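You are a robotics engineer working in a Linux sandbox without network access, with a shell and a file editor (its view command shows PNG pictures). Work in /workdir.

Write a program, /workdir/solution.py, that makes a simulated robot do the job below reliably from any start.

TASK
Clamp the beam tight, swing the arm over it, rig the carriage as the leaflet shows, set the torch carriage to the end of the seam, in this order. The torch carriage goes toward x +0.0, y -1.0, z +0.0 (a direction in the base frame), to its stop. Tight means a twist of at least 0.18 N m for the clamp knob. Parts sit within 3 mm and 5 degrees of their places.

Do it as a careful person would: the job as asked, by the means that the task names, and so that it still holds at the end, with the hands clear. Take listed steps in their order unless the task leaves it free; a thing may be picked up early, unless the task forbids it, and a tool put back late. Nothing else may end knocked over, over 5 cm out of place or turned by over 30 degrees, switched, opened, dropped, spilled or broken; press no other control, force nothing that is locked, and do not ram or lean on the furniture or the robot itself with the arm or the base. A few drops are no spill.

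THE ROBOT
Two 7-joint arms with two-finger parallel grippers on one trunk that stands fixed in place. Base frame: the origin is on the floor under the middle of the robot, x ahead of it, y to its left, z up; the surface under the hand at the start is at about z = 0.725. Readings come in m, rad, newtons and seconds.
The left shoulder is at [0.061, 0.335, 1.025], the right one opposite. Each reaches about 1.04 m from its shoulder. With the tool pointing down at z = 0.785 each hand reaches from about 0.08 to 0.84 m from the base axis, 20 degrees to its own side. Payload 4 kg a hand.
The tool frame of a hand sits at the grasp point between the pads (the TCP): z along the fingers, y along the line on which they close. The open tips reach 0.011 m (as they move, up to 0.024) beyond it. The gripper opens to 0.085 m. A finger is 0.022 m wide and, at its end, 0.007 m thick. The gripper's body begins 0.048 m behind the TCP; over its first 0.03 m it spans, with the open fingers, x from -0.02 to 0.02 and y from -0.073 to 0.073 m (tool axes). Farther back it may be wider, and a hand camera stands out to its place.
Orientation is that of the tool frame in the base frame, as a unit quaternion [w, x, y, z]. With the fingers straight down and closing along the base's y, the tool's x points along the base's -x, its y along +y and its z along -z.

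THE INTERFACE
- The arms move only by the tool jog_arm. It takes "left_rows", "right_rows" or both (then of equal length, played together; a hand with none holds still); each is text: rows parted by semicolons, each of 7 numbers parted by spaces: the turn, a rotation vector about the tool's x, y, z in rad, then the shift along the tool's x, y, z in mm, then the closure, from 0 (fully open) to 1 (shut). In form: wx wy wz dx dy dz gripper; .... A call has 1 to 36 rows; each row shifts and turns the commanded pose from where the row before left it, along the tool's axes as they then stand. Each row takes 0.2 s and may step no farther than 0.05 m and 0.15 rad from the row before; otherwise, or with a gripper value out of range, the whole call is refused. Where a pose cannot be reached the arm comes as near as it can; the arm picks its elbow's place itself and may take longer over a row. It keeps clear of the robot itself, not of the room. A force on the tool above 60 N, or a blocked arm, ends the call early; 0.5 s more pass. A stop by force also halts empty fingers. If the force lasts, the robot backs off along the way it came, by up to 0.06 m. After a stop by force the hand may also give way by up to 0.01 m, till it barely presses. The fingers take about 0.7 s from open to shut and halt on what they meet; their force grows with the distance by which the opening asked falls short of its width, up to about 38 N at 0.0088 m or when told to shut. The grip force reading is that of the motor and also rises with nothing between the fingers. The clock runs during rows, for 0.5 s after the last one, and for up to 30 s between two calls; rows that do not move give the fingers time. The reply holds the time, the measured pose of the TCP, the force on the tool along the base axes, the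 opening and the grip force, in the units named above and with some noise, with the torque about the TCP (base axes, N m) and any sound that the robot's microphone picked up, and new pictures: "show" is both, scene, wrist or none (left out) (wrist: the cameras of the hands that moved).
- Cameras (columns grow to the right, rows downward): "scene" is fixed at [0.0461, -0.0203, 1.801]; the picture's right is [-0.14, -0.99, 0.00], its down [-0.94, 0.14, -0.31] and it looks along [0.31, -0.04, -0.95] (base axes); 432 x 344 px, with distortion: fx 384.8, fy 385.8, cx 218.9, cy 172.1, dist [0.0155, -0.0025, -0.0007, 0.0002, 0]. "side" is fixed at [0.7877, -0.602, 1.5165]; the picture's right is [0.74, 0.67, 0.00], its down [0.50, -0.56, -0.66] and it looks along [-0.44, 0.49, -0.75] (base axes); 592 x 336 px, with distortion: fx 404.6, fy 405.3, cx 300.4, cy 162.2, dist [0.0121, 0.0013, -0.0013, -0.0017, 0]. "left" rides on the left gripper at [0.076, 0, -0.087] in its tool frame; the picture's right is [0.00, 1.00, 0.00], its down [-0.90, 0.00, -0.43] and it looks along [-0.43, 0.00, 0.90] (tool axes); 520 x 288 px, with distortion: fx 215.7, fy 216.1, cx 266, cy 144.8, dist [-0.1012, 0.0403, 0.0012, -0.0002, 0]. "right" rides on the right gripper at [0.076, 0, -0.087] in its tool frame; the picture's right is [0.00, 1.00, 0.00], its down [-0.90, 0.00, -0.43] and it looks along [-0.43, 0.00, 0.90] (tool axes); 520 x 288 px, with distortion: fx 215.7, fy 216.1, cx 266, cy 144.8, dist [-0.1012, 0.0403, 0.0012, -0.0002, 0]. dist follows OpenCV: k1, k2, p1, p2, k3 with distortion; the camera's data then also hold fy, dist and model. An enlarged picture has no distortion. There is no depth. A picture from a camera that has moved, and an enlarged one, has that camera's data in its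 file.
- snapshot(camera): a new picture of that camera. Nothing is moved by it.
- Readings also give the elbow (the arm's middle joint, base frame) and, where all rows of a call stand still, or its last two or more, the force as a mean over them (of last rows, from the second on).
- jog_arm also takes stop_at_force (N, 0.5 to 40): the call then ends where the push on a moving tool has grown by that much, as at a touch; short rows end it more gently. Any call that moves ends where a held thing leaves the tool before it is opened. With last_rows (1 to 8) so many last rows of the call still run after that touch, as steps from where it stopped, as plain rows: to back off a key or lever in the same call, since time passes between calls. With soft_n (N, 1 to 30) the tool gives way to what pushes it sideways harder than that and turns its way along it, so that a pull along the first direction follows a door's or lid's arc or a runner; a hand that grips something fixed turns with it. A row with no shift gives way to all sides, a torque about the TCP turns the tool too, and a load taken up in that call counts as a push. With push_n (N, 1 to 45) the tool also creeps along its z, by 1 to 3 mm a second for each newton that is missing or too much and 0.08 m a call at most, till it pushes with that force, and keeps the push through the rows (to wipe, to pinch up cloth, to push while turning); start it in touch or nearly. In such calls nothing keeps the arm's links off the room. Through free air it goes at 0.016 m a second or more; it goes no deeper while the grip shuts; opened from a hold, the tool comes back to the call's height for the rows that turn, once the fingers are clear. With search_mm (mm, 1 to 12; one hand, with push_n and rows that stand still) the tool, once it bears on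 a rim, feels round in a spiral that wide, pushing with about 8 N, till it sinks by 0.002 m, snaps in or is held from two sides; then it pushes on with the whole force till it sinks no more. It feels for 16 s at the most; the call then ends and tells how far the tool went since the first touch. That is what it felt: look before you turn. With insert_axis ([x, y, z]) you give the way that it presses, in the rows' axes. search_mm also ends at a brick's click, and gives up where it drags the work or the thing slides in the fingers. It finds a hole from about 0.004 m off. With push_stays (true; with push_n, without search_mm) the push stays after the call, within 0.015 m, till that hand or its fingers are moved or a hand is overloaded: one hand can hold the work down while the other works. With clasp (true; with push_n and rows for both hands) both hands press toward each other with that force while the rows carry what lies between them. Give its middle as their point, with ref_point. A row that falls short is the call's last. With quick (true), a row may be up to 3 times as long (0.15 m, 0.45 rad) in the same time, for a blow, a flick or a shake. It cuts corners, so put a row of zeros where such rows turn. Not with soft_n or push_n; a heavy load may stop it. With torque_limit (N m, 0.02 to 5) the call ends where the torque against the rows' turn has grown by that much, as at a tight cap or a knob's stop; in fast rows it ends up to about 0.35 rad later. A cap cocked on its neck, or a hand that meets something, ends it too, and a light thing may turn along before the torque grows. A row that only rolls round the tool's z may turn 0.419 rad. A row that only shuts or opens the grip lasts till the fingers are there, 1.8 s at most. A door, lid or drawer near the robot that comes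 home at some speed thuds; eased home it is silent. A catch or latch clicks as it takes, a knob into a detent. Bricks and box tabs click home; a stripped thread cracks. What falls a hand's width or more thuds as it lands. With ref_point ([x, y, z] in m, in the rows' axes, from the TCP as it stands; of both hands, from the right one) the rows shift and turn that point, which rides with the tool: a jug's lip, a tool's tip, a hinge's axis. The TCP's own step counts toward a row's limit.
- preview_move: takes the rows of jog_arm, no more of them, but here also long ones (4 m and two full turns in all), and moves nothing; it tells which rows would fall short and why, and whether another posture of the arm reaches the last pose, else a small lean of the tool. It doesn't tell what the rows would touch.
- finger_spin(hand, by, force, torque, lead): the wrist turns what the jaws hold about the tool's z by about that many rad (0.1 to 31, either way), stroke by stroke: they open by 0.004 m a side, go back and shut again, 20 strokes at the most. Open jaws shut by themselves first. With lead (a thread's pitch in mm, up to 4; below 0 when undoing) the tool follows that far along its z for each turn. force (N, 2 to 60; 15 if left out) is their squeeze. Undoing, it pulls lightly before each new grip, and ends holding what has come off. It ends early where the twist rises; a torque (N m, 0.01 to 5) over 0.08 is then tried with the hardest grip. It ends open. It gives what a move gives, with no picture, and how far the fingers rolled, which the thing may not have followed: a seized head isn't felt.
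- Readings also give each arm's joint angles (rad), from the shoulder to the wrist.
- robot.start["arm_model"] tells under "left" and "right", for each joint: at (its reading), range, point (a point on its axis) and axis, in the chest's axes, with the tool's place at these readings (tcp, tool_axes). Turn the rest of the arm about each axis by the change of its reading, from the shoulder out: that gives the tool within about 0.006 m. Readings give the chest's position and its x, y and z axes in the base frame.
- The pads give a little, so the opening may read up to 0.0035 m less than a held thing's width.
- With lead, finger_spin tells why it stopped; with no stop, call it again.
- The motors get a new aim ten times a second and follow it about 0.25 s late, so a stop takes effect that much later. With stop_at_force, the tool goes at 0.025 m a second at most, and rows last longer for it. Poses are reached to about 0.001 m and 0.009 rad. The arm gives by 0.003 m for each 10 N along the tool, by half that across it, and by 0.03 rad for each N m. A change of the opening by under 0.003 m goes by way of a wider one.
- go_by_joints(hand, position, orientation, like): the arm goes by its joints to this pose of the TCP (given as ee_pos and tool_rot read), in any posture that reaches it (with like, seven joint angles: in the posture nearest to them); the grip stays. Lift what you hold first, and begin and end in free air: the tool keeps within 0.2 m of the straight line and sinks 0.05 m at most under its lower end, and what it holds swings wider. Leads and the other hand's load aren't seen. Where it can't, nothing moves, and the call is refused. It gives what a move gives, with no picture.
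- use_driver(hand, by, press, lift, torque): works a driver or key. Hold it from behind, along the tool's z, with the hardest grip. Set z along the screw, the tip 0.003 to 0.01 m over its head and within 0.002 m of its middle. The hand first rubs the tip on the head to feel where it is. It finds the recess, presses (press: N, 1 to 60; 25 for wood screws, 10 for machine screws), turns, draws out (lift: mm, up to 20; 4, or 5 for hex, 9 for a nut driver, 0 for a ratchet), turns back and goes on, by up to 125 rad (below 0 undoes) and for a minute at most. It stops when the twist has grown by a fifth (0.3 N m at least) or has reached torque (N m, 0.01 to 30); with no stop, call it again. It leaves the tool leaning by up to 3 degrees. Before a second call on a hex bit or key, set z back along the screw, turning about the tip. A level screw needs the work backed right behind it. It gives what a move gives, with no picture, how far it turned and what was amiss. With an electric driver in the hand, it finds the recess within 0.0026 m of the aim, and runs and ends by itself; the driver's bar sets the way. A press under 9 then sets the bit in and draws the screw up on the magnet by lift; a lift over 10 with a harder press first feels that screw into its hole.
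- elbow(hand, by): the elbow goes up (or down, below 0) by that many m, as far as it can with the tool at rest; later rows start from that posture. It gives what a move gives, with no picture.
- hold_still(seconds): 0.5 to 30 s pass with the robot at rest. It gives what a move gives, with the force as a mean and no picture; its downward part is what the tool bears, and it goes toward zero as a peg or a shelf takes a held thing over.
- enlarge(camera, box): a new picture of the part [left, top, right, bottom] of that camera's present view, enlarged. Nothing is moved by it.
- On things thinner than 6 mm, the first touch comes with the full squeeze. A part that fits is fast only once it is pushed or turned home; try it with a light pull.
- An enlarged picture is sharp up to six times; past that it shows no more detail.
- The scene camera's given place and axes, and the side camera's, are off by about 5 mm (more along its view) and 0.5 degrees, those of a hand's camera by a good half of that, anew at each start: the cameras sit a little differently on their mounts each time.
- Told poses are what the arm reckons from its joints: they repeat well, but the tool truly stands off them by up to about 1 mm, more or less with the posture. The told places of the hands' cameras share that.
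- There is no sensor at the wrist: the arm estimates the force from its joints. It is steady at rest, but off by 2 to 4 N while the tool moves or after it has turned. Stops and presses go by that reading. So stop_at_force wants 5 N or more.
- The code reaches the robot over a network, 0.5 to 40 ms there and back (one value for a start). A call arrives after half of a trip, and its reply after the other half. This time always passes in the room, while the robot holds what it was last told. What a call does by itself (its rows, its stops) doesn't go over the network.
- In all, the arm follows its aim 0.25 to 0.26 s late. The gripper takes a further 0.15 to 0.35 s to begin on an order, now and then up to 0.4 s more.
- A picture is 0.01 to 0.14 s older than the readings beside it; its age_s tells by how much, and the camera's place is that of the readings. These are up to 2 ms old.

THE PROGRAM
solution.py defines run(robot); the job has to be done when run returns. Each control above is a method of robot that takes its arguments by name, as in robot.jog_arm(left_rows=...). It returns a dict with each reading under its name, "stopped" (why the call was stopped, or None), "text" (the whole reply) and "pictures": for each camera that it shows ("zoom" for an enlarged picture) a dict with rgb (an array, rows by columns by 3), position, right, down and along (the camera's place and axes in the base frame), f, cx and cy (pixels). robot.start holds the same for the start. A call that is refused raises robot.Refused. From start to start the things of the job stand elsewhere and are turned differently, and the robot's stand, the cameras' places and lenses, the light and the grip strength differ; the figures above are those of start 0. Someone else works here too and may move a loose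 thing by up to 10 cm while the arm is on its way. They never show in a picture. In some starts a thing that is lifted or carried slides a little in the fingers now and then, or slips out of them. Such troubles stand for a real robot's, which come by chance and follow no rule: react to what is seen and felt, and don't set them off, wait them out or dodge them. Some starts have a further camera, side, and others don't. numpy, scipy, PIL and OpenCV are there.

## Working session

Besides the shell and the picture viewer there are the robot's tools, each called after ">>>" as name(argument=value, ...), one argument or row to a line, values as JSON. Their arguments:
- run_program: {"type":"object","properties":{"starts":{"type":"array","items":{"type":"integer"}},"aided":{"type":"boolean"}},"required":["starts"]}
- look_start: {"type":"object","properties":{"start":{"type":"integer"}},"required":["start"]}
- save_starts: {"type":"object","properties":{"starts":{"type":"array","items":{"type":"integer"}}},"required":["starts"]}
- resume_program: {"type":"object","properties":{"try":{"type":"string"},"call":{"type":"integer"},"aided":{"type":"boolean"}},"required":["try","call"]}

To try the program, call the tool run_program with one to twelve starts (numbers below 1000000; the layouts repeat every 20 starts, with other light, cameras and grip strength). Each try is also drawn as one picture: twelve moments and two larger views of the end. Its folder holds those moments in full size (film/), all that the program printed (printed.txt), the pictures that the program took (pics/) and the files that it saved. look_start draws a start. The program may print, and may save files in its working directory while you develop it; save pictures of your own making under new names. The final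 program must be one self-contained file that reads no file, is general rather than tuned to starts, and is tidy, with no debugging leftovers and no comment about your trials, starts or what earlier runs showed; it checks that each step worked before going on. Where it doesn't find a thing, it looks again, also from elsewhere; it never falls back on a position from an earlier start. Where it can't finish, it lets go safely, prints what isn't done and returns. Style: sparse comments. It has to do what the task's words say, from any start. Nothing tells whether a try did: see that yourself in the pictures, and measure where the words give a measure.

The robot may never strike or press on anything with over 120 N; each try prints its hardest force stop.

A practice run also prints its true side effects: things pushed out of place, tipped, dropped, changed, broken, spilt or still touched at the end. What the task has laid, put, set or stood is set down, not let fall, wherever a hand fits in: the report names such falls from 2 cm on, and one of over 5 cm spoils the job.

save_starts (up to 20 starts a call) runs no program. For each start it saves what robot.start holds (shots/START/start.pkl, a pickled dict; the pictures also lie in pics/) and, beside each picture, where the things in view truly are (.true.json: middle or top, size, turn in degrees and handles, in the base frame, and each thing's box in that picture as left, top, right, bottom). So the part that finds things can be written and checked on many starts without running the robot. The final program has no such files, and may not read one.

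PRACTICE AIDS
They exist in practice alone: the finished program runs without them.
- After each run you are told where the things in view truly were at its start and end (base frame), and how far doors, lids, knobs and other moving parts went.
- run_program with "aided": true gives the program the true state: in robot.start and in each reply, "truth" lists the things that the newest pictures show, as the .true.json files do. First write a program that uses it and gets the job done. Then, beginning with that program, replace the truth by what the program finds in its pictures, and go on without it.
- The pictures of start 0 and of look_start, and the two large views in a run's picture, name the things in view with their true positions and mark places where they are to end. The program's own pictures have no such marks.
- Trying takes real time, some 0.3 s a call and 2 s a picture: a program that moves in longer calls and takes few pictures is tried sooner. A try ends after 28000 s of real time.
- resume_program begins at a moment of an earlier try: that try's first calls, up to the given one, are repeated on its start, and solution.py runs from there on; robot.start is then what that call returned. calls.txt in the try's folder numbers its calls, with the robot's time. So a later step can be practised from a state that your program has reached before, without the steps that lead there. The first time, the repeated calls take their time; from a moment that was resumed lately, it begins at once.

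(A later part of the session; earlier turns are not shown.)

```bash
cd /workdir && cat src/e_scene.py src/d_plan.py src/z_debug.py; cat gl.sh lg.sh
```

```text
# ---------------------------------------------------------------- scene

FOUND = 0.4
SURVEY = [(420, 560), (540, 400), (580, 240), (560, 80), (340, 150)]
SURVEY_HEIGHT = 1100


class Scene:
    """What is known of the table, and the looking that keeps it up to date."""

    def __init__(self, robot):
        self.link = Link(robot)
        self.arms = [Arm(self.link, side) for side in ('left', 'right')]
        self.table, self.rig, self.carriage = (Body(shape, frame()) for shape in (TABLE_TOP, RIG, CARRIAGE))
        self.swing_arm = Body(SWING_ARM, frame((RAIL_X, PIVOT_Y, 0)))
        self.leaflet, self.block = Body(LEAFLET), Body(BLOCK)
        rig, carriage = self.rig, self.carriage
        self.beam = Part('beam', BEAM, rig, frame((BEAM_X, 0, 34.5), turn(np.pi / 2 * Z)), 17)
        self.straps = [Part('clamp strap', STRAP, rig, frame((STUD_X, y, 53)), 24, flips=True)
                       for y in (-STUD_Y, STUD_Y)]
        self.knobs = [Part('clamp knob', KNOB, rig, frame((STUD_X, y, 67.5)), 12, 7) for y in (STUD_Y, -STUD_Y)]
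        self.disc = Part('brake disc', DISC, carriage, frame((RAIL_X, SPINDLE_Y, 57)), 45, flips=True)
        self.spool = Part('wire spool', SPOOL, carriage, frame((RAIL_X, SPINDLE_Y, 75)), 35, flips=True)
        self.cap = Part('spool cap', CAP, carriage, frame((RAIL_X, SPINDLE_Y, 96)), 9, 3, clicks=True)
        self.handle = Part('push handle', HANDLE, carriage, frame((RAIL_X, SOCKET_Y, 77)), 15, 6, clicks=True)
        self.torch = Part('torch', TORCH, carriage, frame((BEAM_X, PIVOT_Y, 165)), 88, 5, clicks=True)
        self.on_table = [self.beam, self.spool, *self.straps, self.disc, *self.knobs, self.cap]
        self.parts = [*self.on_table, self.handle, self.torch]
        self.free_spots = [np.array([8, y, 12]) for y in (-100, -30)]

    def bodies(self, *but):
        bodies = [self.table, self.rig, self.carriage, self.swing_arm, self.leaflet, self.block]
        bodies += [part for part in self.parts if part.known]
        return [body for body in bodies if body.pose is not None and body not in but]

    @staticmethod
    def lookout(arm, station):
        return arm.base @ frame((station[0], arm.sign * station[1], SURVEY_HEIGHT), facing(arm.sign * np.pi / 2))

    def park(self, arm):
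        rest = self.lookout(arm, SURVEY[0])
        if norm((arm.pose - rest)[:3, 3]) > 30:
            arm.travel(rest, self.bodies())

    def go(self, arm, pose):
        for other in self.arms:
            if other is not arm:
                self.park(other)
        arm.travel(pose, self.bodies())

    def go_to_see(self, arm, point, axes, distance, slant=0.25):
        """Aim the hand's camera at a point, with the tool's axes as nearly as comes easily."""
        options = []
        for yaw in (0, -0.4, 0.4, -0.9, 0.9, -1.5, 1.5, -2.2, 2.2):
            ideal = arm.vantage(point, turn(yaw * Z) @ axes, distance, slant)
            pose = arm.within_reach(ideal, 12)
            pose = arm.within_reach(raised(pose, free_height(pose, arm.points, self.bodies(), 22) - pose[2, 3]), 12)
            cost = min(arm.strain(pose[None])[0], 15) + 4 * abs(yaw) + norm((pose - ideal)[:3, 3]) / 40
            options.append((cost, pose))
        for _, pose in sorted(options, key=lambda option: option[0])[:3]:
            with suppress(Trouble):
                return self.go(arm, pose)
        raise Trouble(f'the {arm.side} hand does not get to where it can see')

    def survey(self):
        views = {arm: [] for arm in self.arms}
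        for arm in sorted(self.arms, key=lambda a: a.sign * a.reading[1, 3]):
            for station in SURVEY[::-1]:
                arm.opening = OPEN
                self.go(arm, self.lookout(arm, station))
                views[arm].append(arm.look())
        return views

    def overview(self):
        """Views of the rig and of the table all round it."""
        views = []
        for arm in self.arms:
            arm.opening = OPEN
            for x, y in ((-110, 60), (150, 40), (170, 260), (150, 480), (-60, 600), (-90, 360)):
                self.go_to_see(arm, np.array([x, arm.sign * y, 0]), facing(arm.sign * np.pi / 2), 420)
                views.append(arm.look())
        return views

    def explore(self):
        for arm in sorted(self.arms, key=lambda a: -a.sign * a.reading[1, 3]):
            arm.move([raised(arm.aim, max(0, SURVEY_HEIGHT - arm.reading[2, 3]))])
            self.park(arm)
        for _ in range(2):
            own = self.survey()
            views = sum(own.values(), [])
            plate = find_plate(views)
            if plate is not None:
                break
        else:
            raise Trouble('the rig is not in sight')
        for arm in self.arms:
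            arm.base = inverse(plate) @ arm.base
            arm.table_colour = table_colour([arm.adjust(view) for view in own[arm]])
            own[arm] = [arm.adjust(view) for view in own[arm]]
        self.find_tall_things(views)
        for arm in self.arms:
            self.calibrate(arm, own[arm])
        self.find_things(views)
        if self.leaflet.pose is None or not all(part.known for part in self.parts):
            self.find_things(self.overview())
        if self.block.pose is None:
            raise Trouble('the torch block is not in sight')
        if self.beam.known:
            self.free_spots.append(self.beam.position * [1, 1, 0])
        for a, b in (self.straps, self.knobs):
            if a.known and b.known and (a.position - b.position) @ (a.goal - b.goal)[:3, 3] < 0:
                a.pose, b.pose = b.pose, a.pose

    def calibrate(self, arm, survey):
        s, views = arm.sign, list(survey)
        for distance in (310, 270):
            for y, yaw, pitch in ((210, -1.7, 0), (0, 0, 0), (210, 0, 0.5), (210, 1.7, 0), (210, 1.57, -0.5),
                                  (-210, 1.3, -0.5)):
                self.go_to_see(arm, np.array([-36, s * y, 14]), facing(np.pi + s * yaw, pitch), distance, 0.37)
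                views += [arm.look((-36, s * end, 14), 160) for end in ([y] if y else [-210, 210])]
            found = calibrate(views, arm.base, self.bodies())
            if found:
                arm.mount, arm.base = found
                arm.relate_readings()
                return [arm.adjust(view) for view in survey]
        raise Trouble('the screws of the rig are not in sight')

    @staticmethod
    def note(body, pose, quality, least=FOUND):
        if quality > least:
            body.pose, body.known = pose, True
        return quality > least

    def find_tall_things(self, views):
        self.note(self.leaflet, *find_leaflet(views, self.bodies(self.leaflet)), 0.12)
        self.find_block(views)

    def find_things(self, views):
        self.find_tall_things(views)
        for part in self.on_table:
            if not part.known:
                self.note(part, *find_standing(part.shape, views, self.bodies()))

    def find_block(self, views, *region):
        others = self.bodies(self.block, self.handle, self.torch)
        if self.note(self.block, *find_standing(BLOCK, views, others, *region), 0.33):
            for part, seat in ((self.handle, (35, 0, 25)), (self.torch, (-30, 0, 20))):
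                guesses = [self.block.pose @ turned(yaw * Z) @ frame(seat) for yaw in (0, np.pi)]
                if not part.fitted:
                    self.note(part, *best_fit(part.shape, guesses, views, SLIDING, others), 0.25)

    def refresh(self, views, spot):
        """Follow up loose things near a spot that are no longer where they were."""
        for body in (self.block, *(part for part in self.on_table if part.known and not part.fitted)):
            if body.pose is None or norm((body.position - spot)[:2]) > 320:
                continue
            others = self.bodies(body)
            in_sight = any(view.sees(body.position[None], others)[0] for view in views)
            if in_sight and best_fit(body.shape, [body.pose], views, FLAT, others, (4,))[1] > FOUND:
                continue
            if body is not self.block:
                span = 2 * [110 + body.size / 2]
                self.note(body, *find_standing(body.shape, views, others, body.position, span), 0.5)
            elif in_sight:
                self.find_block(views, body.position, (190, 190))

    def arm_for(self, spot):
        return min(self.arms, key=lambda a: abs(norm((spot - carry(a.base, a.shoulder))[:2]) - 420))

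    def look_around(self, spot):
        spot = np.r_[spot[:2], 20]
        arm = self.arm_for(spot)
        out = spot - carry(arm.base, arm.shoulder)
        views = []
        for roll in (-2.3, -0.8, 0.8, 2.3):
            arm.opening = OPEN
            self.go_to_see(arm, spot, facing(np.arctan2(out[1], out[0]) + np.pi + roll, -0.15), 320)
            views.append(arm.look())
        self.refresh(views, spot)
        return views

    def leads(self, part):
        """Spots where a missing part may be: where it was last, then wherever its colour shows."""
        last = np.zeros(3) if part.pose is None else part.position
        if part.pose is not None:
            yield last
        views = self.overview()
        self.find_block(views)
        if part.known or self.note(part, *find_standing(part.shape, views, self.bodies(part))):
            yield part.position
        cells = grid(spread(-260, 450, 3), spread(-750, 750, 3), [15])
        spots = [patch.mean(0) for patch in patches(part.shape.colour, views, cells, self.bodies(part))
                 if 100 < 9 * len(patch) < 120 * part.size]
        yield from sorted(spots, key=lambda spot: norm(spot - last))[:4]

    def locate(self, part, guesses, views):
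        """The part's pose near one of the guesses, with a check of which end or face is up."""
        pose, quality = fit_resting(part.shape, guesses, views, self.bodies(part))
        if not quality or part.flips:
            return pose, quality
        if part is self.beam:
            return face_seam(pose, views), quality
        flipped = fit_resting(part.shape, [pose @ turned(np.pi * X)], views, self.bodies(part))
        return flipped if flipped[1] > quality + 0.05 * pose[2, 2] else (pose, quality)

    def hunt(self, part):
        if part.mount is self.carriage:
            with suppress(Trouble):
                self.sight_carriage(self.arm_for(part.goal[:3, 3]))
        finds = [(None, 0)]
        for spot in self.leads(part):
            views, others = self.look_around(spot), self.bodies(part)
            guesses = [raised(part.goal, part.slack), part.pose, find_fallen(part.shape, views, others, spot)[0],
                       find_standing(part.shape, views, others, spot, 2 * [200 + part.size / 2])[0]]
            finds.append(self.locate(part, [pose for pose in guesses if pose is not None], views))
            if finds[-1][1] > FOUND:
                break
        part.known = self.note(part, *max(finds, key=lambda find: find[1]), 0.28)
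        if not part.known:
            raise Trouble(f'the {part.name} is not in sight')

    def examine(self, part, views):
        """Measure the part's pose anew in close views. Returns how far it is from where it was thought."""
        before = part.pose
        part.known = self.note(part, *self.locate(part, [before], views), 0.3)
        if not part.known:
            raise Trouble(f'the {part.name} is not where it was')
        return max(*norm(part.ends(part.pose) - part.ends(before), axis=1), 30 * norm((part.pose - before)[:3, 2]))

    def move_carriage(self, y):
        shift = (np.clip(y, -TRAVEL, 0) - self.carriage.position[1]) * Y
        for body in (self.carriage, self.swing_arm, *(p for p in self.parts if p.fitted and p.mount is self.carriage)):
            body.pose = shifted(body.pose, shift)

    def sight_carriage(self, arm):
        middle = carry(self.carriage.pose, (RAIL_X - 20, PIVOT_Y - 10, 100))
        arm.opening = OPEN
        self.go_to_see(arm, middle, facing(np.pi), 300)
        views = [arm.look(middle, 280)]
        guesses = [frame(y * Y) for y in spread(-TRAVEL, 0, 11)]
        pose, quality = best_fit(CARRIAGE, guesses, views, (0, 10, 0, 0, 0, 0), self.bodies(self.carriage, self.rig))
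        if quality < 0.2:
            raise Trouble('the carriage is not in sight')
        self.move_carriage(pose[1, 3])
        return views

    def sight_swing(self, arm):
        """Measure the angle of the swing arm."""
        views = self.sight_carriage(arm)
        guesses = [frame(self.swing_arm.position, turn(-a * Z)) for a in spread(0, np.pi / 2, 0.12)]
        if not self.note(self.swing_arm, *best_fit(SWING_ARM, guesses, views, (0, 0, 0, 0, 0, 0.2), []), 0.2):
            raise Trouble('the swing arm is not in sight')
        return -turn_of(self.swing_arm.pose[:3, :3])[2]


# ---------------------------------------------------------------- grasps

FINGER_ROOM, BACK_OFF = 14, 60

# The grasp is the tool's pose in the part's frame; start and goal are the part's poses.
Plan = namedtuple('Plan', 'cost arm grasp width start goal')


class Part(Body):
    """A loose part. It meets its seat at rise above it, and may rest at slack till it is driven home."""

    def __init__(self, name, shape, mount, seat, rise, slack=0, clicks=False, flips=False):
        super().__init__(shape)
        self.name, self.mount, self.seat = name, mount, seat
        self.rise, self.slack, self.clicks, self.flips = rise, slack, clicks, flips
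        self.known = self.staged = self.fitted = self.clicked = False
        spins = np.linspace(0, 2 * np.pi, 24 if shape.is_round else 2, endpoint=False)
        self.symmetries = np.array([turned(a * Z) @ turned(np.pi * k * X) for a in spins for k in range(1 + flips)])
        self.size = (shape.high - shape.low).max()

    @property
    def goal(self):
        return self.mount.pose @ self.seat

    def ends(self, pose):
        axis = Z if self.shape.is_round else X
        return carry(pose, [self.shape.low * axis, self.shape.high * axis])

    def sits(self, slack):
        for pose in self.pose @ self.symmetries:
            off = self.ends(pose) - self.ends(self.goal)
            if pose[2, 2] > 0.98 and abs(off - np.outer(np.clip(off[:, 2], 0, slack), Z)).max() < 3:
                return True
        return False


@lru_cache(None)
def grasps(shape, rolls=(0,)):
    """Costs, grasps and widths, cheapest first. The cost grows as the pads cover less of the part."""
    found = []
    for roll in rolls:
        half_width, rolled = shape.high[2 if roll else 1], turned(roll * X)
        flank = np.outer(spread(-25, 25, 0.5), Z) + (half_width - 2.2) * Y
        flank, end = flank[shape.distance(carry(rolled, flank)) < 0.01], tip(2 * half_width)
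        for pitch, aside, depth in product(range(-24, 24), (0, -6, 6), spread(-4, 11, 1.5)):
            grasp = frame(axes=facing(0, pitch * np.pi / 24)) @ frame((aside, 0, depth - end))
            x, _, z = local(grasp, flank).T
            bite = np.clip(np.minimum(11 - abs(x), end - z) / 4, 0, 1).sum() / 2
            if bite > 2.5:
                found.append((24 / bite + abs(aside) / 8, rolled @ grasp, round(2 * half_width)))
    return sorted(found, key=lambda g: g[0])


def crowding(pose, width, bodies, from_above):
    """A cost for how near the hand comes to bodies on its way in and out; infinite if it meets one."""
    def room(shape, spacing, shifts, limit):
        points = carry(pose, shape.skin(spacing)[0])
        return gaps(np.vstack([points + shift for shift in shifts]), bodies, limit).min()

    spread_fingers, back = fingers(width + FINGER_ROOM), -pose[:3, 2]
    if room(fingers(width), 5, [0], 2) < 1.4 or room(spread_fingers, 5, [0], 2) < 1.4 or room(PALM, 14, [0], 5) < 4:
        return np.inf
    way = [5 * back, 30 * back] + [BACK_OFF * back + height * Z for height in (0, 40, 80)]
    if from_above and back[2] < 0.999:
        way += [height * Z for height in (20, 60, 100)]
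    near, far = room(spread_fingers, 5, way, 7), room(PALM, 14, way, 22)
    return (7 - near) / 3 + (22 - far) / 12 if near > 2 and far > 4 else np.inf


def tips_clear(poses, width):
    corners = grid((-11, 11), (-width / 2 - 7, width / 2 + 7), [tip(width)], [1]).reshape(-1, 4)
    return (poses[:, 2] @ corners.T).min(1) > 1.9


def easiest(poses, strain, width, bodies, limit, from_above=False):
    """The cost and the index of the best of the tool poses, if one costs less than the limit."""
    strain, index = np.where(tips_clear(poses, width), strain, np.inf), None
    for k in np.argsort(strain):
        if strain[k] >= limit:
            break
        cost = strain[k] + crowding(poses[k], width, bodies, from_above)
        if cost < limit:
            limit, index = cost, k
    return limit, index


def plan_carry(arms, part, pose, goals, bodies, rolls=(0,)):
    """The easiest way for one hand to take the part at a pose and bring it to one of the goals."""
    if not len(goals):
        return None
    best, limit = None, np.inf
    starts, goals = pose @ part.symmetries, np.array(goals)
    for (cost, grasp, width), arm in product(grasps(part.shape, rolls), arms):
        taking, putting = arm.strain(starts @ grasp), 1.5 * arm.strain(goals @ grasp)
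        if cost + taking.min() + putting.min() >= limit:
            continue
        take, start = easiest(starts @ grasp, taking, width, bodies, limit - cost - putting.min())
        if start is None or part.shape.distance(carry(grasp, PALM.skin(14)[0])).min() < 8:
            continue
        putting += 0.1 * abs(nearest_angle(yaw_of(goals @ grasp) - yaw_of(starts[start] @ grasp), 0))
        put, goal = easiest(goals @ grasp, putting, width, bodies, limit - cost - take, True)
        if goal is not None:
            best = Plan(cost + take + put, arm, grasp, width, starts[start], goals[goal])
            limit = best.cost - 0.15
    return best


def plan_hold(arms, part, bodies, shift=(0, 0, 0), along_axis=False):
    """The easiest way to hold a fitted part, and to go on holding it over a shift."""
    best, limit = None, np.inf
    starts = part.pose @ part.symmetries
    for (cost, grasp, width), arm in product(grasps(part.shape), arms):
        if along_axis and norm(grasp[:2, 2:]) > 1e-6:
            continue
        poses = starts @ grasp
        strain = arm.strain(poses) + arm.strain(frame(shift) @ poses)
        hold, k = easiest(poses, strain, width, bodies, limit - cost)
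        if k is not None:
            best = Plan(cost + hold, arm, grasp, width, starts[k], shifted(starts[k], shift))
            limit = best.cost - 0.15
    return best


def plan_drag(arms, part, bodies):
    """An arm, the pose of its shut fingertips on top of a hemmed-in part, and a stroke toward more room."""
    points = carry(part.pose, part.shape.skin(4)[0])
    top = np.r_[part.position[:2], points[norm((points - part.position)[:, :2], axis=1) < 10, 2].max()]
    inside = part.position + 0.9 * (points - part.position) + Z
    around = part.position + np.vstack([r * circle(1, 0.3) + h * Z for r, h in ((22, 0), (35, 5), (50, 25), (75, 70))])
    lying = part.shape.is_round and abs(part.pose[2, 2]) < 0.7
    best, limit = None, np.inf
    for way in circle(1, 0.4):
        shifts = takewhile(lambda s: gaps(inside + s, bodies, 1).min() > 0, np.outer(spread(10, 100, 10), way))
        ends = [(100 * (gaps(around + s, bodies, 2) < 1).mean() + norm(s) / 15, norm(s)) for s in shifts]
        if not ends:
            continue
        cost, length = min(ends)
        stroke = way * (18 if lying and abs(way @ part.pose[:3, 2]) < 0.9 else min(length, 50))
        yaws = np.arctan2(way[1], way[0]) + np.arange(0, 6, np.pi if lying else np.pi / 4)
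        axes = [turn(lean) @ facing(yaw) for lean in (0 * X, *(0.4 * circle(1, 1)[::2])) for yaw in yaws]
        poses = np.array([frame(top - tip(0) * a[:, 2], a) for a in axes])
        for arm in arms:
            strain = arm.strain(poses) + arm.strain(frame(stroke) @ poses)
            swept = bodies + [Body(body.shape, shifted(body.pose, -stroke)) for body in bodies]
            press, k = easiest(poses, strain, 0, swept, limit - cost)
            if k is not None:
                best, limit = (arm, poses[k], stroke), cost + press
    return best


# ================================================================ development log
import pickle, time, traceback, inspect as _insp
np.set_printoptions(suppress=True, precision=1, linewidth=250, floatmode='fixed')
_F = open('log.txt', 'w', buffering=1); _V = []; _S = {'n': 0, 'job': None, 'truth': []}; _EV = []
def _log(*a): print(*a, file=_F)
def _ev(*a):
    _log('##', *a); _EV.append(' '.join(map(str, a)))
def _who():
    return '/'.join([f.function for f in _insp.stack(0)[2:12] if f.function not in ('act', 'call', 'move', 'w', 'g', '<genexpr>', '<listcomp>', 'persist', 'run', '_run_code', '<module>', '_run_module_as_main')][:3])
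def _pp(T):
    return '%s y%.0f l%.0f' % (T[:3, 3], np.degrees(yaw_of(T)), np.degrees(angle(T[:3, 2], -Z)))
def _pq(T):
    return 'None' if T is None else '%s z%s x%.1f' % (T[:3, 3], np.round(T[:3, 2] * 57.3, 1), np.degrees(np.arctan2(T[1, 0], T[0, 0])))
class _Robot:
    def __init__(s, r): s.r = r; s.start = r.start; s.Refused = r.Refused
    def __getattr__(s, name):
        def g(**k):
            _S['n'] += 1
            r = getattr(s.r, name)(**k)
            if r.get('truth') and r.get('pictures'): _S['truth'] = r['truth']
            if name == 'preview_move' and 'every row is in reach' not in r: _log('PREVIEW', _who(), r['text'].split('(row')[-1][:90]); _EV.append('pv')
            return r
        return g
def _wrap(cls, name, after):
    f = getattr(cls, name)
    def w(s, *a, **k):
        t = time.process_time(); r = f(s, *a, **k); _S['dt'] = time.process_time() - t
        after(s, r, *a, **k); return r
    setattr(cls, name, w)
def _act(s, r, control, **k):
    side = k.get('hand') or ('left' if 'left_rows' in k else 'right')
    arm = _S['job'].arms[side == 'right']; L = s.last
    ex = {a: b for a, b in L.items() if not a.startswith(('left_', 'right_', 'chest', 'stops', 'stopped in', 'left joints', 'right joints')) and a not in ('text', 'pictures', 'truth', 'time_s') and b is not None}
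    e = _S.pop('aim', None)
    e = '' if e is None else 'e%s r%s' % ((arm.pose - e)[:3, 3], np.rint(turn_of(arm.pose[:3, :3] @ e[:3, :3].T) * 1000).astype(int))
    _log('%4d %6.1f %s %-32s' % (_S['n'], L['time_s'], side[0], _who()), _pp(arm.pose), e, 'F', arm.read('contact_force'), 'w%.1f' % arm.width, 'q', arm.read('joint angles'),
         str(ex).replace('the force on the tool changed by as much as was asked', 'TOUCH').replace("; the commanded pose now lies on the row's line, as far along as the tool got", '') if ex else '')
    if 'search_mm' in k: _ev('search', _S['job'].taken.name)
    if 'thud' in str(L.get('heard')) or 'crack' in str(L.get('heard')): _ev(L['heard'])
    if control == 'go_by_joints': _ev('by_joints')
_wrap(Link, 'act', _act)
_mv = Arm.move
def move(s, poses, *a, **k):
    _S['aim'] = poses[-1]; return _mv(s, poses, *a, **k)
Arm.move = move
def _state():
    j = _S['job']; names = {id(v): k for k, v in globals().items() if isinstance(v, Shape)}
    return [(names[id(b.shape)], b.pose) for b in j.bodies()]
_vi = View.__init__
def _init(s, picture, riders):
    _vi(s, picture, riders); s.picture = picture
View.__init__ = _init
def _look(s, v, *a):
    p = dict(v.picture); p['rgb'] = cv2.imencode('.jpg', p['rgb'][:, :, ::-1], [1, 98, cv2.IMWRITE_JPEG_SAMPLING_FACTOR, cv2.IMWRITE_JPEG_SAMPLING_FACTOR_444])[1]
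    v.k = len(_V)
    _V.append(dict(p=p, n=_S['n'], side=s.side, who=_who(), pose=v.pose, hand=s.pose, w=s.width, tc=s.table_colour, rider=v.riders[0].pose, bodies=_state(), held=s.held and s.held.pose, truth=_S['truth'], base=s.base))
    _log('%4d view %d' % (_S['n'], v.k), _who())
_wrap(Arm, 'look', _look)
_wrap(Scene, 'calibrate', lambda s, r, arm, v: _log('CAL', arm.side, 'mount', arm.mount[:3, 3], turn_of(arm.mount[:3, :3]) * 1000, 'O', inverse(arm.base)[:3, 3], 'yaw %.1f' % (1000 * turn_of(arm.base[:3, :3])[2]), 'cam', arm.camera[:3, 3], 'off', arm.offset, '%.0fs' % _S['dt']))
_nt = Scene.note
def note(body, pose, quality, *a):
    old = body.pose; r = _nt(body, pose, quality, *a)
    _log('NOTE', _who(), getattr(body, 'name', ''), 'q%.2f' % quality, r, _pq(pose), '' if old is None or pose is None else 'd%s' % (pose - old)[:3, 3]); return r
Scene.note = staticmethod(note)
_wrap(Job, 'plan', lambda s, r, part: r[0] and _log('PLAN', part.name, r[0].arm.side, 'cost %.1f' % r[0].cost, 'seat', r[1], 'grasp', inverse(r[0].grasp)[:3, 3], 'pick', _pp(r[0].start @ r[0].grasp), 'put', _pp(r[0].goal @ r[0].grasp), '%.1fs' % _S['dt']))
_wrap(Job, 'drag', lambda s, r, part: _ev('drag', part.name))
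_wrap(Job, 'set_down', lambda s, r, *a: _ev('set_down', s.taken.name))
_ft = fit_held
def fit_held(shape, hand, grasped, view, bodies):
    r = _ft(shape, hand, grasped, view, bodies); j = _S['job']; H = hand[:3, :3]; pose = hand @ grasped
    _log('HOLD', j.taken.name, 'view', view.k, 'sup %.2f' % r[1], 'd', (r[0] - pose)[:3, 3] @ H, 'deg', np.degrees(turn_of(r[0][:3, :3] @ pose[:3, :3].T)) @ H, 'foot', (j.taken.ends(r[0]) - j.taken.ends(pose))[0] @ H)
    if norm((r[0] - pose)[:3, 3]) > 4 or r[1] < FOUND: _ev('slid', j.taken.name, '%.0f' % norm((r[0] - pose)[:3, 3]), 's%.2f' % r[1])
    return r
_ti = Trouble.__init__
def _tinit(s, m):
    _ti(s, m); _ev('%d TROUBLE' % _S['n'], m.split('): ')[-1].split(';')[0][:60])
Trouble.__init__ = _tinit
_wrap(Job, 'persist', lambda s, r, step, *a: _log('DONE', step.__name__, a and a[0].name))
_ji = Scene.__init__
def _jinit(s, r):
    _S['job'] = s; _ji(s, r)
Scene.__init__ = _jinit
_run = run
def run(robot):
    t = time.time()
    try: _run(_Robot(robot))
    except Exception:
        _log(traceback.format_exc()); print(traceback.format_exc()[-500:])
    finally:
        pickle.dump(_V, open('views.pkl', 'wb'))
        print('t=%.0f real=%.0f cpu=%.0f' % (_S['job'].link.last['time_s'], time.time() - t, time.process_time()), ' | '.join(_EV)[:400])
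#OPTIONS
#!/bin/bash
# gl.sh RUN pattern before after
grep -B$3 -A$4 -m${M:-1} -- "$2" /workdir/runs/$1/log.txt | sed -e 's/  */ /g; s/\[ /[/g; s/ q \[[^]]*\]//; s/\/fit_part//g; s/.stopped.: .stopped in row [0-9]* ([a-z]* hand)://; s/-0\.0/0/g; s/\b0\.0\b/0/g' | cut -c1-${W:-190}
#!/bin/bash
# usage: lg.sh RUN from to
awk -v a=$2 -v b=$3 '{ if ($1 ~ /^[0-9]+$/) n=$1; if (n>=a && n<=b) print }' /workdir/runs/$1/log.txt | sed -e 's/  */ /g; s/\[ /[/g' -e "${Q:-s/ q \[[^]]*\]//}" | cut -c1-${W:-200}
```

```bash
cd /workdir && cat src/b_vision.py
```

```text
# ---------------------------------------------------------------- vision

def camera_pose(picture):
    axes = np.c_[picture['right'], picture['down'], picture['along']]
    return frame(1000 * np.array(picture['position']), turn(turn_of(axes)))


class View:
    """An undistorted picture and its pose. Riders are bodies whose poses are in the camera's frame."""

    def __init__(self, picture, riders):
        self.rgb = cv2.GaussianBlur(picture['rgb'].astype(np.float32), (0, 0), 0.9)
        self.f, self.centre = picture['f'], np.array([picture['cx'], picture['cy']])
        self.told = self.pose = camera_pose(picture)
        self.riders = riders

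    def balance(self, table_colour):
        self.image = self.rgb / np.float32(table_colour) + 1e-3
        r, g, b = self.image.transpose(2, 0, 1)
        traits = cv2.merge([g, (r - g) / (r + g), (g - b) / (g + b)])
        self.classes = np.full(g.shape, OTHER, np.uint16)
        for colour, *ranges in COLOURS:
            self.classes[cv2.inRange(traits, *np.array(ranges, float).T) > 0] |= colour

    @property
    def eye(self):
        return self.pose[:3, 3]

    def project(self, points):
        p = local(self.pose, points)
        return p[..., :2] / np.maximum(p[..., 2:], 1) * self.f + self.centre

    def frames(self, pixels):
        return ((pixels > 2) & (pixels < np.array(self.rgb.shape[1::-1]) - 3)).all(-1)

    def sees(self, points, bodies):
        seen = self.frames(self.project(points))
        for body in (*(Body(r.shape, self.pose @ r.pose) for r in self.riders), *bodies):
            if seen.any():
                seen[seen] = ~body.shape.hides(local(body.pose, points[seen]), local(body.pose, self.eye), 1, 4)
        return seen

    def at(self, layer, pixels):
        index = np.clip(np.rint(pixels).astype(int), 0, np.array(layer.shape[1::-1]) - 1)
        return layer[index[..., 1], index[..., 0]]

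    def shows(self, colour, points):
        return self.at(self.classes, self.project(points)) & colour > 0


def edge_matches(view, shape, pose, bodies, reach):
    """For each visible edge point: how it moves with the pose, and the picture's edges near it."""
    points, tangents, inward, colours = shape.outline(local(pose, view.eye))
    points = carry(pose, points)
    seen = view.sees(points, bodies)
    if not seen.any():
        return None
    points, colours = points[seen], colours[seen]
    tangents, inward = tangents[seen] @ pose[:3, :3].T, inward[seen] @ pose[:3, :3].T
    across = unit(np.cross(tangents, points - view.eye))
    across *= np.where((across * inward).sum(1, keepdims=True) < 0, -1, 1)
    pixels = view.project(points)
    per_mm = view.project(points + across) - pixels
    pixel = 1 / norm(per_mm, axis=1, keepdims=True)
    step = np.maximum(reach / 12, 0.5 * pixel)
    offsets = np.arange(-15, 16) * step
    line = (pixels[:, None] + offsets[..., None] * per_mm[:, None]).astype(np.float32)
    profile = cv2.remap(view.image, line, None, cv2.INTER_LINEAR, borderMode=cv2.BORDER_REPLICATE)
    change = profile[:, 4:] + profile[:, 3:-1] - profile[:, 1:-3] - profile[:, :-4]
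    slope = norm(2 * change - change.mean(2, keepdims=True), axis=2)
    before, peak, after = slope[:, :-2], slope[:, 1:-1], slope[:, 2:]
    crest = (peak > before) & (peak >= after)
    offsets = offsets[:, 3:-3] + step * crest * (after - before) / (2 * abs(2 * peak - before - after) + 1e-9)
    faint = 0.06 + 0.14 * profile[:, 3:-3].mean(2)
    within = pixels[:, None] + (offsets + np.maximum(1.2, 2.5 * pixel))[..., None] * per_mm[:, None]
    coloured = view.at(view.classes, within) & colours[:, None] > 0
    weights = crest * peak ** 2 / (peak ** 2 + faint ** 2) * np.where(coloured, 1, 0.4)
    return np.c_[across, np.cross(points - pose[:3, 3], across)], offsets, weights, pixel


def fit(shape, pose, views, freedom, bodies=(), reaches=(8, 3)):
    """Move a pose onto the pictures' edges. Freedom holds the expected shifts and turns as columns.

    Returns the pose and the share of the outline that the pictures bear out.
    """
    freedom = np.diag(freedom) if np.ndim(freedom) == 1 else freedom
    moved, support = np.zeros(freedom.shape[1]), 0
    for reach in reaches:
        matches = [m for m in (edge_matches(v, shape, pose, bodies, reach) for v in views) if m]
        if sum(len(m[0]) for m in matches) < 10:
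            return pose, 0
        motion, offsets, weights, pixel = map(np.vstack, zip(*matches))
        motion, change = motion @ freedom, np.zeros_like(moved)
        sharp = np.maximum(0.3, 0.6 * pixel)
        for blur in np.geomspace(reach / 2, reach / 8, 8):
            blur = np.maximum(blur, sharp)
            pull = weights * np.exp(-0.5 * ((offsets - (motion @ change)[:, None]) / blur) ** 2)
            pull /= (pull.sum(1, keepdims=True) + 0.2) * (3 * blur) ** 2
            normal = (motion.T * pull.sum(1)) @ motion + np.eye(len(moved))
            change = np.linalg.solve(normal, motion.T @ (pull * offsets).sum(1) - moved)
        miss = (offsets - (motion @ change)[:, None]) / (2 * sharp)
        support = (weights * np.exp(-0.5 * miss ** 2)).max(1).mean()
        moved += change
        change = freedom @ change
        pose = frame(pose[:3, 3] + change[:3], turn(change[3:]) @ pose[:3, :3])
    return pose, support


SLIDING = (10, 10, 0, 0, 0, 0)
FLAT = (10, 10, 0, 0, 0, 0.2)
UPRIGHT = (10, 10, 10, 0, 0, 0.2)
FREE = (10, 10, 10, 0.4, 0.4, 0.4)


def share_showing(colour, points, views, bodies):
    hits = np.concatenate([view.shows(colour, points)[view.sees(points, bodies)] for view in views])
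    return hits.mean() if len(hits) else 0


def colour_share(shape, pose, views, bodies):
    return share_showing(shape.colour, carry(pose, shape.core(0.85)), views, bodies)


def best_fit(shape, guesses, views, freedom, bodies, reaches=(8, 3)):
    """The best pose that the guesses lead to, and how well edges and colour match there."""
    best = None, 0
    for guess in guesses:
        pose, support = fit(shape, guess, views, freedom, bodies, reaches)
        if support <= best[1] or (gaps(carry(pose, shape.core(0.7)), bodies, 1) < -1).mean() > 0.3:
            continue
        if freedom is not FREE or gaps(carry(pose, shape.skin(4)[0]), bodies, 7).min() < 6:
            best = max(best, (pose, support * colour_share(shape, pose, views, bodies) ** 0.5), key=lambda b: b[1])
    return best


def fit_resting(shape, guesses, views, bodies):
    """As best_fit, but the shape is taken to lie square unless the pictures speak against it."""
    pose, quality = best_fit(shape, guesses, views, FREE, bodies, (8, 3, 2))
    square = guesses[0] if pose is None else pose
    k = abs(square[2, :3]).argmax()
    up = Z - square[2, 2] * square[:3, 2] if shape.is_round and k < 2 else square[2, k] * square[:3, k]
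    square = frame(square[:3, 3], turn(swing(up, Z)) @ square[:3, :3])
    bottom = carry(square, shape.skin(4)[0])[:, 2].min()
    levels = [level for level in (0, PLATE.high[2]) if abs(level - bottom) < 4]
    square = raised(square, levels[0] - bottom) if levels else square
    found = best_fit(shape, [square], views, FLAT if levels else UPRIGHT, bodies, (5, 3, 2))
    return found if found[1] > 0.85 * quality else (pose, quality)


def fit_held(shape, hand, grasped, view, bodies):
    """The pose of a thing that may have slid between the pads, and its support."""
    freedom = np.kron(np.eye(2), hand[:3, :3]) * [5, 0.5, 5, 0.01, min(0.15, 3 / norm(shape.low)), 0.01]
    tries = []
    for aside, down in product((0, -6, 6), (0, 6, 12, 18)):
        guess = raised(hand @ frame(aside * X) @ grasped, -down)
        pose, support = fit(shape, guess, [view], freedom, bodies, (6, 3, 1.5))
        tries.append((pose, support - (0.06 if aside or down else 0)))
    return max(tries, key=lambda t: t[1])


def patches(colour, views, cells, bodies, least=1):
    """Connected sets of grid cells that show a colour in the views that see them, largest first."""
    points = cells.reshape(-1, 3)
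    hits = np.array([v.shows(colour, points) & v.frames(v.project(points)) for v in views])
    index = np.flatnonzero(hits.sum(0) >= least)
    index = index[gaps(points[index], bodies, 2) > 1]
    seen = np.array([v.sees(points[index], bodies) for v in views])
    votes = (hits[:, index] & seen).sum(0)
    mask = np.zeros(len(points), bool)
    mask[index] = (votes >= least) & (votes >= (0.5 if least == 1 else 0.75) * seen.sum(0))
    labels = ndimage.label(mask.reshape(cells.shape[:-1]))[0].ravel()[mask]
    sizes = np.bincount(labels)
    return [points[mask][labels == k] for k in np.argsort(-sizes)[:40] if sizes[k] >= 8]


def main_axes(points):
    """The directions in which points spread, as rows, from the least to the most."""
    return np.linalg.eigh(np.cov(points.T))[1].T


def find_standing(shape, views, bodies, middle=(0, 0), span=(450, 750)):
    """Look for a shape that stands upright on the table."""
    size, height = 2 * shape.half[0], -shape.low[2]
    area = size[0] * size[1] * (np.pi / 4 if shape.is_round else 1)
    cells = grid(*(spread(m - s, m + s, 3) for m, s in zip(middle, span)), [height + shape.high[2]])
    guesses = []
    for patch in patches(shape.colour, views, cells, bodies):
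        around = patch.mean(0) * [1, 1, 0] + circle(1, 0.2) * (size[1] + 10)
        if 0.35 < 9 * len(patch) / area < 2.5 and share_showing(TABLE, around, views, bodies) > 0.2:
            x = main_axes(patch)[2]
            pose = frame((*patch.mean(0)[:2], height), turn(np.arctan2(x[1], x[0]) * Z))
            extent = local(pose, patch)
            ends = np.c_[extent.min(0) + size / 2, extent.max(0) - size / 2]
            places = [[*e, e.mean()] if np.ptp(e) > 10 else [e.mean()] for e in ends[:2]]
            guesses += [pose @ frame((*place, 0)) for place in product(*places)]
    return best_fit(shape, guesses, views, FLAT, bodies, (min(12, size[0] / 4), 5, 3))


def find_fallen(shape, views, bodies, middle):
    """Look for a shape in any attitude, in views from several sides."""
    size = shape.high - shape.low
    span = 150 + size.max() / 4
    cells = grid(*(spread(m - span, m + span, 4) for m in middle[:2]), spread(3, 175, 4))
    guesses = []
    for patch in patches(shape.colour, views, cells, bodies, 2)[:6]:
        thin, _, long = main_axes(patch)
        if shape.is_round:
            attitudes = [turn(swing(Z, z + 1e-6)) for z in (Z, -Z, thin, -thin, long, -long, *circle(1, 1)[::2])]
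        else:
            y = unit(np.cross(Z, long + 1e-6))
            attitudes = [np.c_[x, y, np.cross(x, y)] @ turn(k * np.pi / 6 * X)
                         for x in (long, np.cross(y, Z)) for k in range(-2, 4)]
        guesses += [frame(patch.mean(0), axes) for axes in attitudes]
    return best_fit(shape, guesses, views, FREE, bodies, (14, 8, 5, 3))


def face_seam(pose, views):
    """The beam's pose, rolled so that z is on the face with the bright tack welds, or else on one not seen."""
    def tacks_show(rolled):
        contrasts = []
        for view, tack in product(views, TACKS):
            points = carry(rolled, np.outer([0, -9, 9], X) + tack)
            if unit(view.eye - points[0]) @ rolled[:3, 2] > 0.25 and view.sees(points, []).all():
                spot, *beside = view.at(view.rgb, view.project(points))[:, 1]
                contrasts.append(spot / (max(beside) + 1) - 1)
        return np.mean(contrasts) if contrasts else 0.25

    return max((pose @ turned(k * np.pi / 2 * X) for k in range(4)), key=tacks_show)


def find_plate(views):
    for view in views:
        view.balance(np.full(3, np.median(view.rgb[..., 1])))
        r, g, b = view.rgb.transpose(2, 0, 1)
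        view.classes[(r > 1.2 * g) & (g > 1.6 * b) & (g > 50)] |= ORANGE
    for patch in patches(ORANGE, views, grid(spread(100, 1000, 6), spread(-700, 700, 6), [12]), []):
        middle, size, degrees = cv2.minAreaRect(np.float32(patch[:, :2]))
        if 140 < min(size) < 260 and 380 < max(size) < 500:
            yaw = np.radians((degrees + (90 if size[0] < size[1] else 0)) % 180 - 90)
            pose = frame((*middle, 0), turn(yaw * Z))
            return best_fit(PLATE, [pose, pose @ frame(30 * X)], views, FLAT, [], (30, 12, 4))[0]
    return None


def find_leaflet(views, bodies):
    slope = turned(-LEAFLET_SLOPE * Y)

    def border(inset):
        foot = [(inset, y, 0) for y in spread(-200, 200, 20)]
        return carry(slope, foot + [(x, side * (210 - inset), 0) for x in spread(10, 130, 15) for side in (-1, 1)])

    def pale(points):
        return sum(v.shows(PALE, points) & v.frames(v.project(points)) for v in views).sum(-1)

    feet = grid(spread(110, 400, 10), spread(-300, 300, 12), [0]).reshape(-1, 1, 3)
    guesses = []
    for yaw in spread(-0.25, 0.25, 0.05):
        axes = turn(yaw * Z)
        votes = pale(feet + border(10) @ axes.T) - pale(feet + border(-12) @ axes.T)
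        guesses.append((votes.max(), frame(feet[votes.argmax(), 0], axes) @ slope))
    return best_fit(LEAFLET, [max(guesses, key=lambda g: g[0])[1]], views, FLAT, bodies, (20, 8))


def table_colour(views):
    beside = np.r_[spread(-450, -250, 10), spread(250, 450, 10)]
    points = grid(spread(-120, 120, 10), beside, [0]).reshape(-1, 3)
    return np.median(np.vstack([v.at(v.rgb, v.project(points[v.sees(points, [])])) for v in views]), 0)


def calibrate(views, base, bodies):
    """From the screws in the plate: the camera's true seat, and the pose of the robot's base."""
    def unpack(v):
        return frame(v[:3], turn(v[3:6] / 1000)), frame(v[6:9], turn(v[9] / 1000 * Z)) @ base

    def residuals(v):
        mount, pose = unpack(v)
        strays = v[10:].reshape(-1, 3)
        out = [v[:10] / [3, 3, 5, 4, 4, 4, 20, 20, 2, 50], v[10:] / 0.4]
        for k, screw, ray in sightings:
            p = local(shifted(pose @ views[k].told @ mount, strays[k]), screw)
            out.append((p[:2] / p[2] - ray) * views[k].f / 0.25)
        return np.concatenate(out)

    values = np.zeros(10 + 3 * len(views))
    for starts in (grid((-6, 0, 6), (-6, 0, 6), [0]).reshape(-1, 3), np.zeros((1, 3))):
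        mount, pose = unpack(values)
        sightings = []
        for (k, view), screw in product(enumerate(views), SCREWS):
            view.pose = pose @ view.told @ mount
            if view.sees(screw + 6 * circle(6, 6), bodies).all():
                tries = [fit(SCREW, frame(screw + s), [view], SLIDING, reaches=(5, 2)) for s in starts]
                found, support = max(tries, key=lambda t: t[1])
                if support > 0.6:
                    p = local(view.pose, found[:3, 3])
                    sightings.append((k, screw, p[:2] / p[2]))
        if len({k for k, _, _ in sightings}) < 4 or len({screw for _, screw, _ in sightings}) < 3:
            return None
        values = least_squares(residuals, values, loss='soft_l1').x
    return unpack(values)
```

```bash
cd /workdir && ./gl.sh 024_start218 'lie still' 45 2 | grep -v -e '^ *[0-9]* [0-9.]* [lr] ' | head -60; cat opt/stage.py
```

```text
 944 view 183 check_hold/lower/set_down
HOLD push handle view 183 sup 0.64 d [-0.2 -0.2 0.6] deg [0 -0.6 0] foot [-0.2 -0.3 1.0]
## set_down push handle
 950 view 184 fit_part/_fit_part
 954 view 185 close_views/_fit_part
NOTE examine/_fit_part push handle q0.54 True [12.5 -105.5 24.0] z[40.8 40.3 0] x-45.3 d[4.2 -4.8 0.1]
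 958 view 186 sight_carriage/_fit_part
PLAN push handle left cost 13.6 seat True grasp [6.0 0 16.2] pick [16.1 -101.9 40.5] y-135 l38 put [52.7 52.7 82.1] y-120 l52 2.2s
 962 view 187 approach/_fit_part
 966 view 188 close_views/approach
 970 view 189 approach/_fit_part
NOTE examine/approach push handle q0.43 True [10.4 -107.3 24.0] z[-40.6 -40.4 0] x134.8 d[-2.1 -1.8 0]
PLAN push handle left cost 1.9 seat False grasp [0 0 20.7] pick [10.3 -107.3 44.7] y45 l0 put [-148.7 -49.3 32.5] y180 l0 36.1s
 974 view 190 close_views/approach
 978 view 191 approach/_fit_part
NOTE examine/approach push handle q0.58 True [12.6 -105.5 24.0] z[40.7 40.3 0] x134.7 d[2.2 1.8 0]
PLAN push handle left cost 13.6 seat True grasp [6.0 0 16.2] pick [16.2 -101.9 40.5] y-135 l38 put [52.7 52.7 82.1] y-120 l52 2.0s
 982 view 192 close_views/approach
 986 view 193 approach/_fit_part
NOTE examine/approach push handle q0.44 True [10.4 -107.3 24.0] z[-40.6 -40.4 0] x134.8 d[-2.2 -1.8 0]
## 986 TROUBLE the push handle does not lie still
PLAN push handle left cost 1.9 seat False grasp [0 0 20.7] pick [10.4 -107.3 44.7] y45 l0 put [-148.7 -49.3 32.5] y180 l0 35.3s
_fp = Job.fit_part; _staged = set()
def _spots(s, part):
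    out = []
    for sign in (-1, 1):
        cells = grid(spread(-40, 140, 20), sign * spread(300, 420, 20), [0]).reshape(-1, 3)
        out.append(cells[gaps(cells, s.bodies(part, s.table), 120).argmax()])
    return out
def _put(s, part, goals, rolls=(0,), look=True):
    pl = plan_carry(s.arms, part, part.pose, goals, s.bodies(part), rolls)
    if not pl: _ev('nostage', part.name); return False
    s.plan = lambda p: (pl._replace(start=frame(p.position, pl.start[:3, :3])), False)
    try: s.approach(part)
    finally: del s.plan
    s.take(part, pl); s.lower(pl.arm, pl.goal, s.depth_of(part.shape, pl.goal) - 5, 3); s.release(pl.arm)
    s.examine(part, [pl.arm.look(part.position, part.size + 50)] + s.close_views(pl.arm, part, pl.arm.pose[:3, :3]))
    return True
def _stage(s, part):
    k = int(s.link.robot.start['left_ee_pos'][0] * 1e4) % 2
    lie = lambda spots: _put(s, part, s.resting_places(part, spots, np.pi / 2 * Y))
    if part is s.beam:
        if k: _put(s, part, s.resting_places(part, s.free_spots + _spots(s, part), 0.93 * X, TIPPING_GAP))
        else: s.drag(part)
    elif part in (s.straps[0], s.disc): s.drag(part)
    elif part is s.knobs[k] or part is s.spool and k: lie(_spots(s, part))
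    elif part is s.cap or part in s.knobs:
        for sp in _spots(s, part)[::-1 if part.position[1] > 0 else 1]:
            down = s.resting_places(part, [sp], np.pi * Y)
            back = down and plan_carry(s.arms, part, down[0], s.resting_places(part, [sp], np.pi / 2 * Y), s.bodies(part))
            if back:
                _put(s, part, back.goal @ part.symmetries) and _put(s, part, down); break
    elif part in (s.handle, s.torch):
        lie(_spots(s, part))
        goals = [p for p in s.resting_places(part, [np.array([8, -70 + 50 * k, 12])], np.pi / 2 * Y) if abs(p[1, 2]) > 0.99]
        if _put(s, part, goals):
            global plan_drag
            real = plan_drag
            for _ in range(3):
                way = X * (1 - 2 * k)
                pose = frame(part.position + (part.shape.high[0] + tip(0)) * Z, facing(np.pi))
                plan_drag = lambda *a: (min(s.arms, key=lambda a: a.strain(pose[None])[0]), pose, 18 * way)
                try: s.drag(part)
                finally: plan_drag = real
                s.hunt(part)
def _fit_part(s, part):
    if id(part) not in _staged:
        _staged.add(id(part))
        try: _stage(s, part)
        finally: part.known = False; _log('STAGED', part.name, _pq(part.pose))
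    return _fp(s, part)
Job.fit_part = Job.tighten = _fit_part
```

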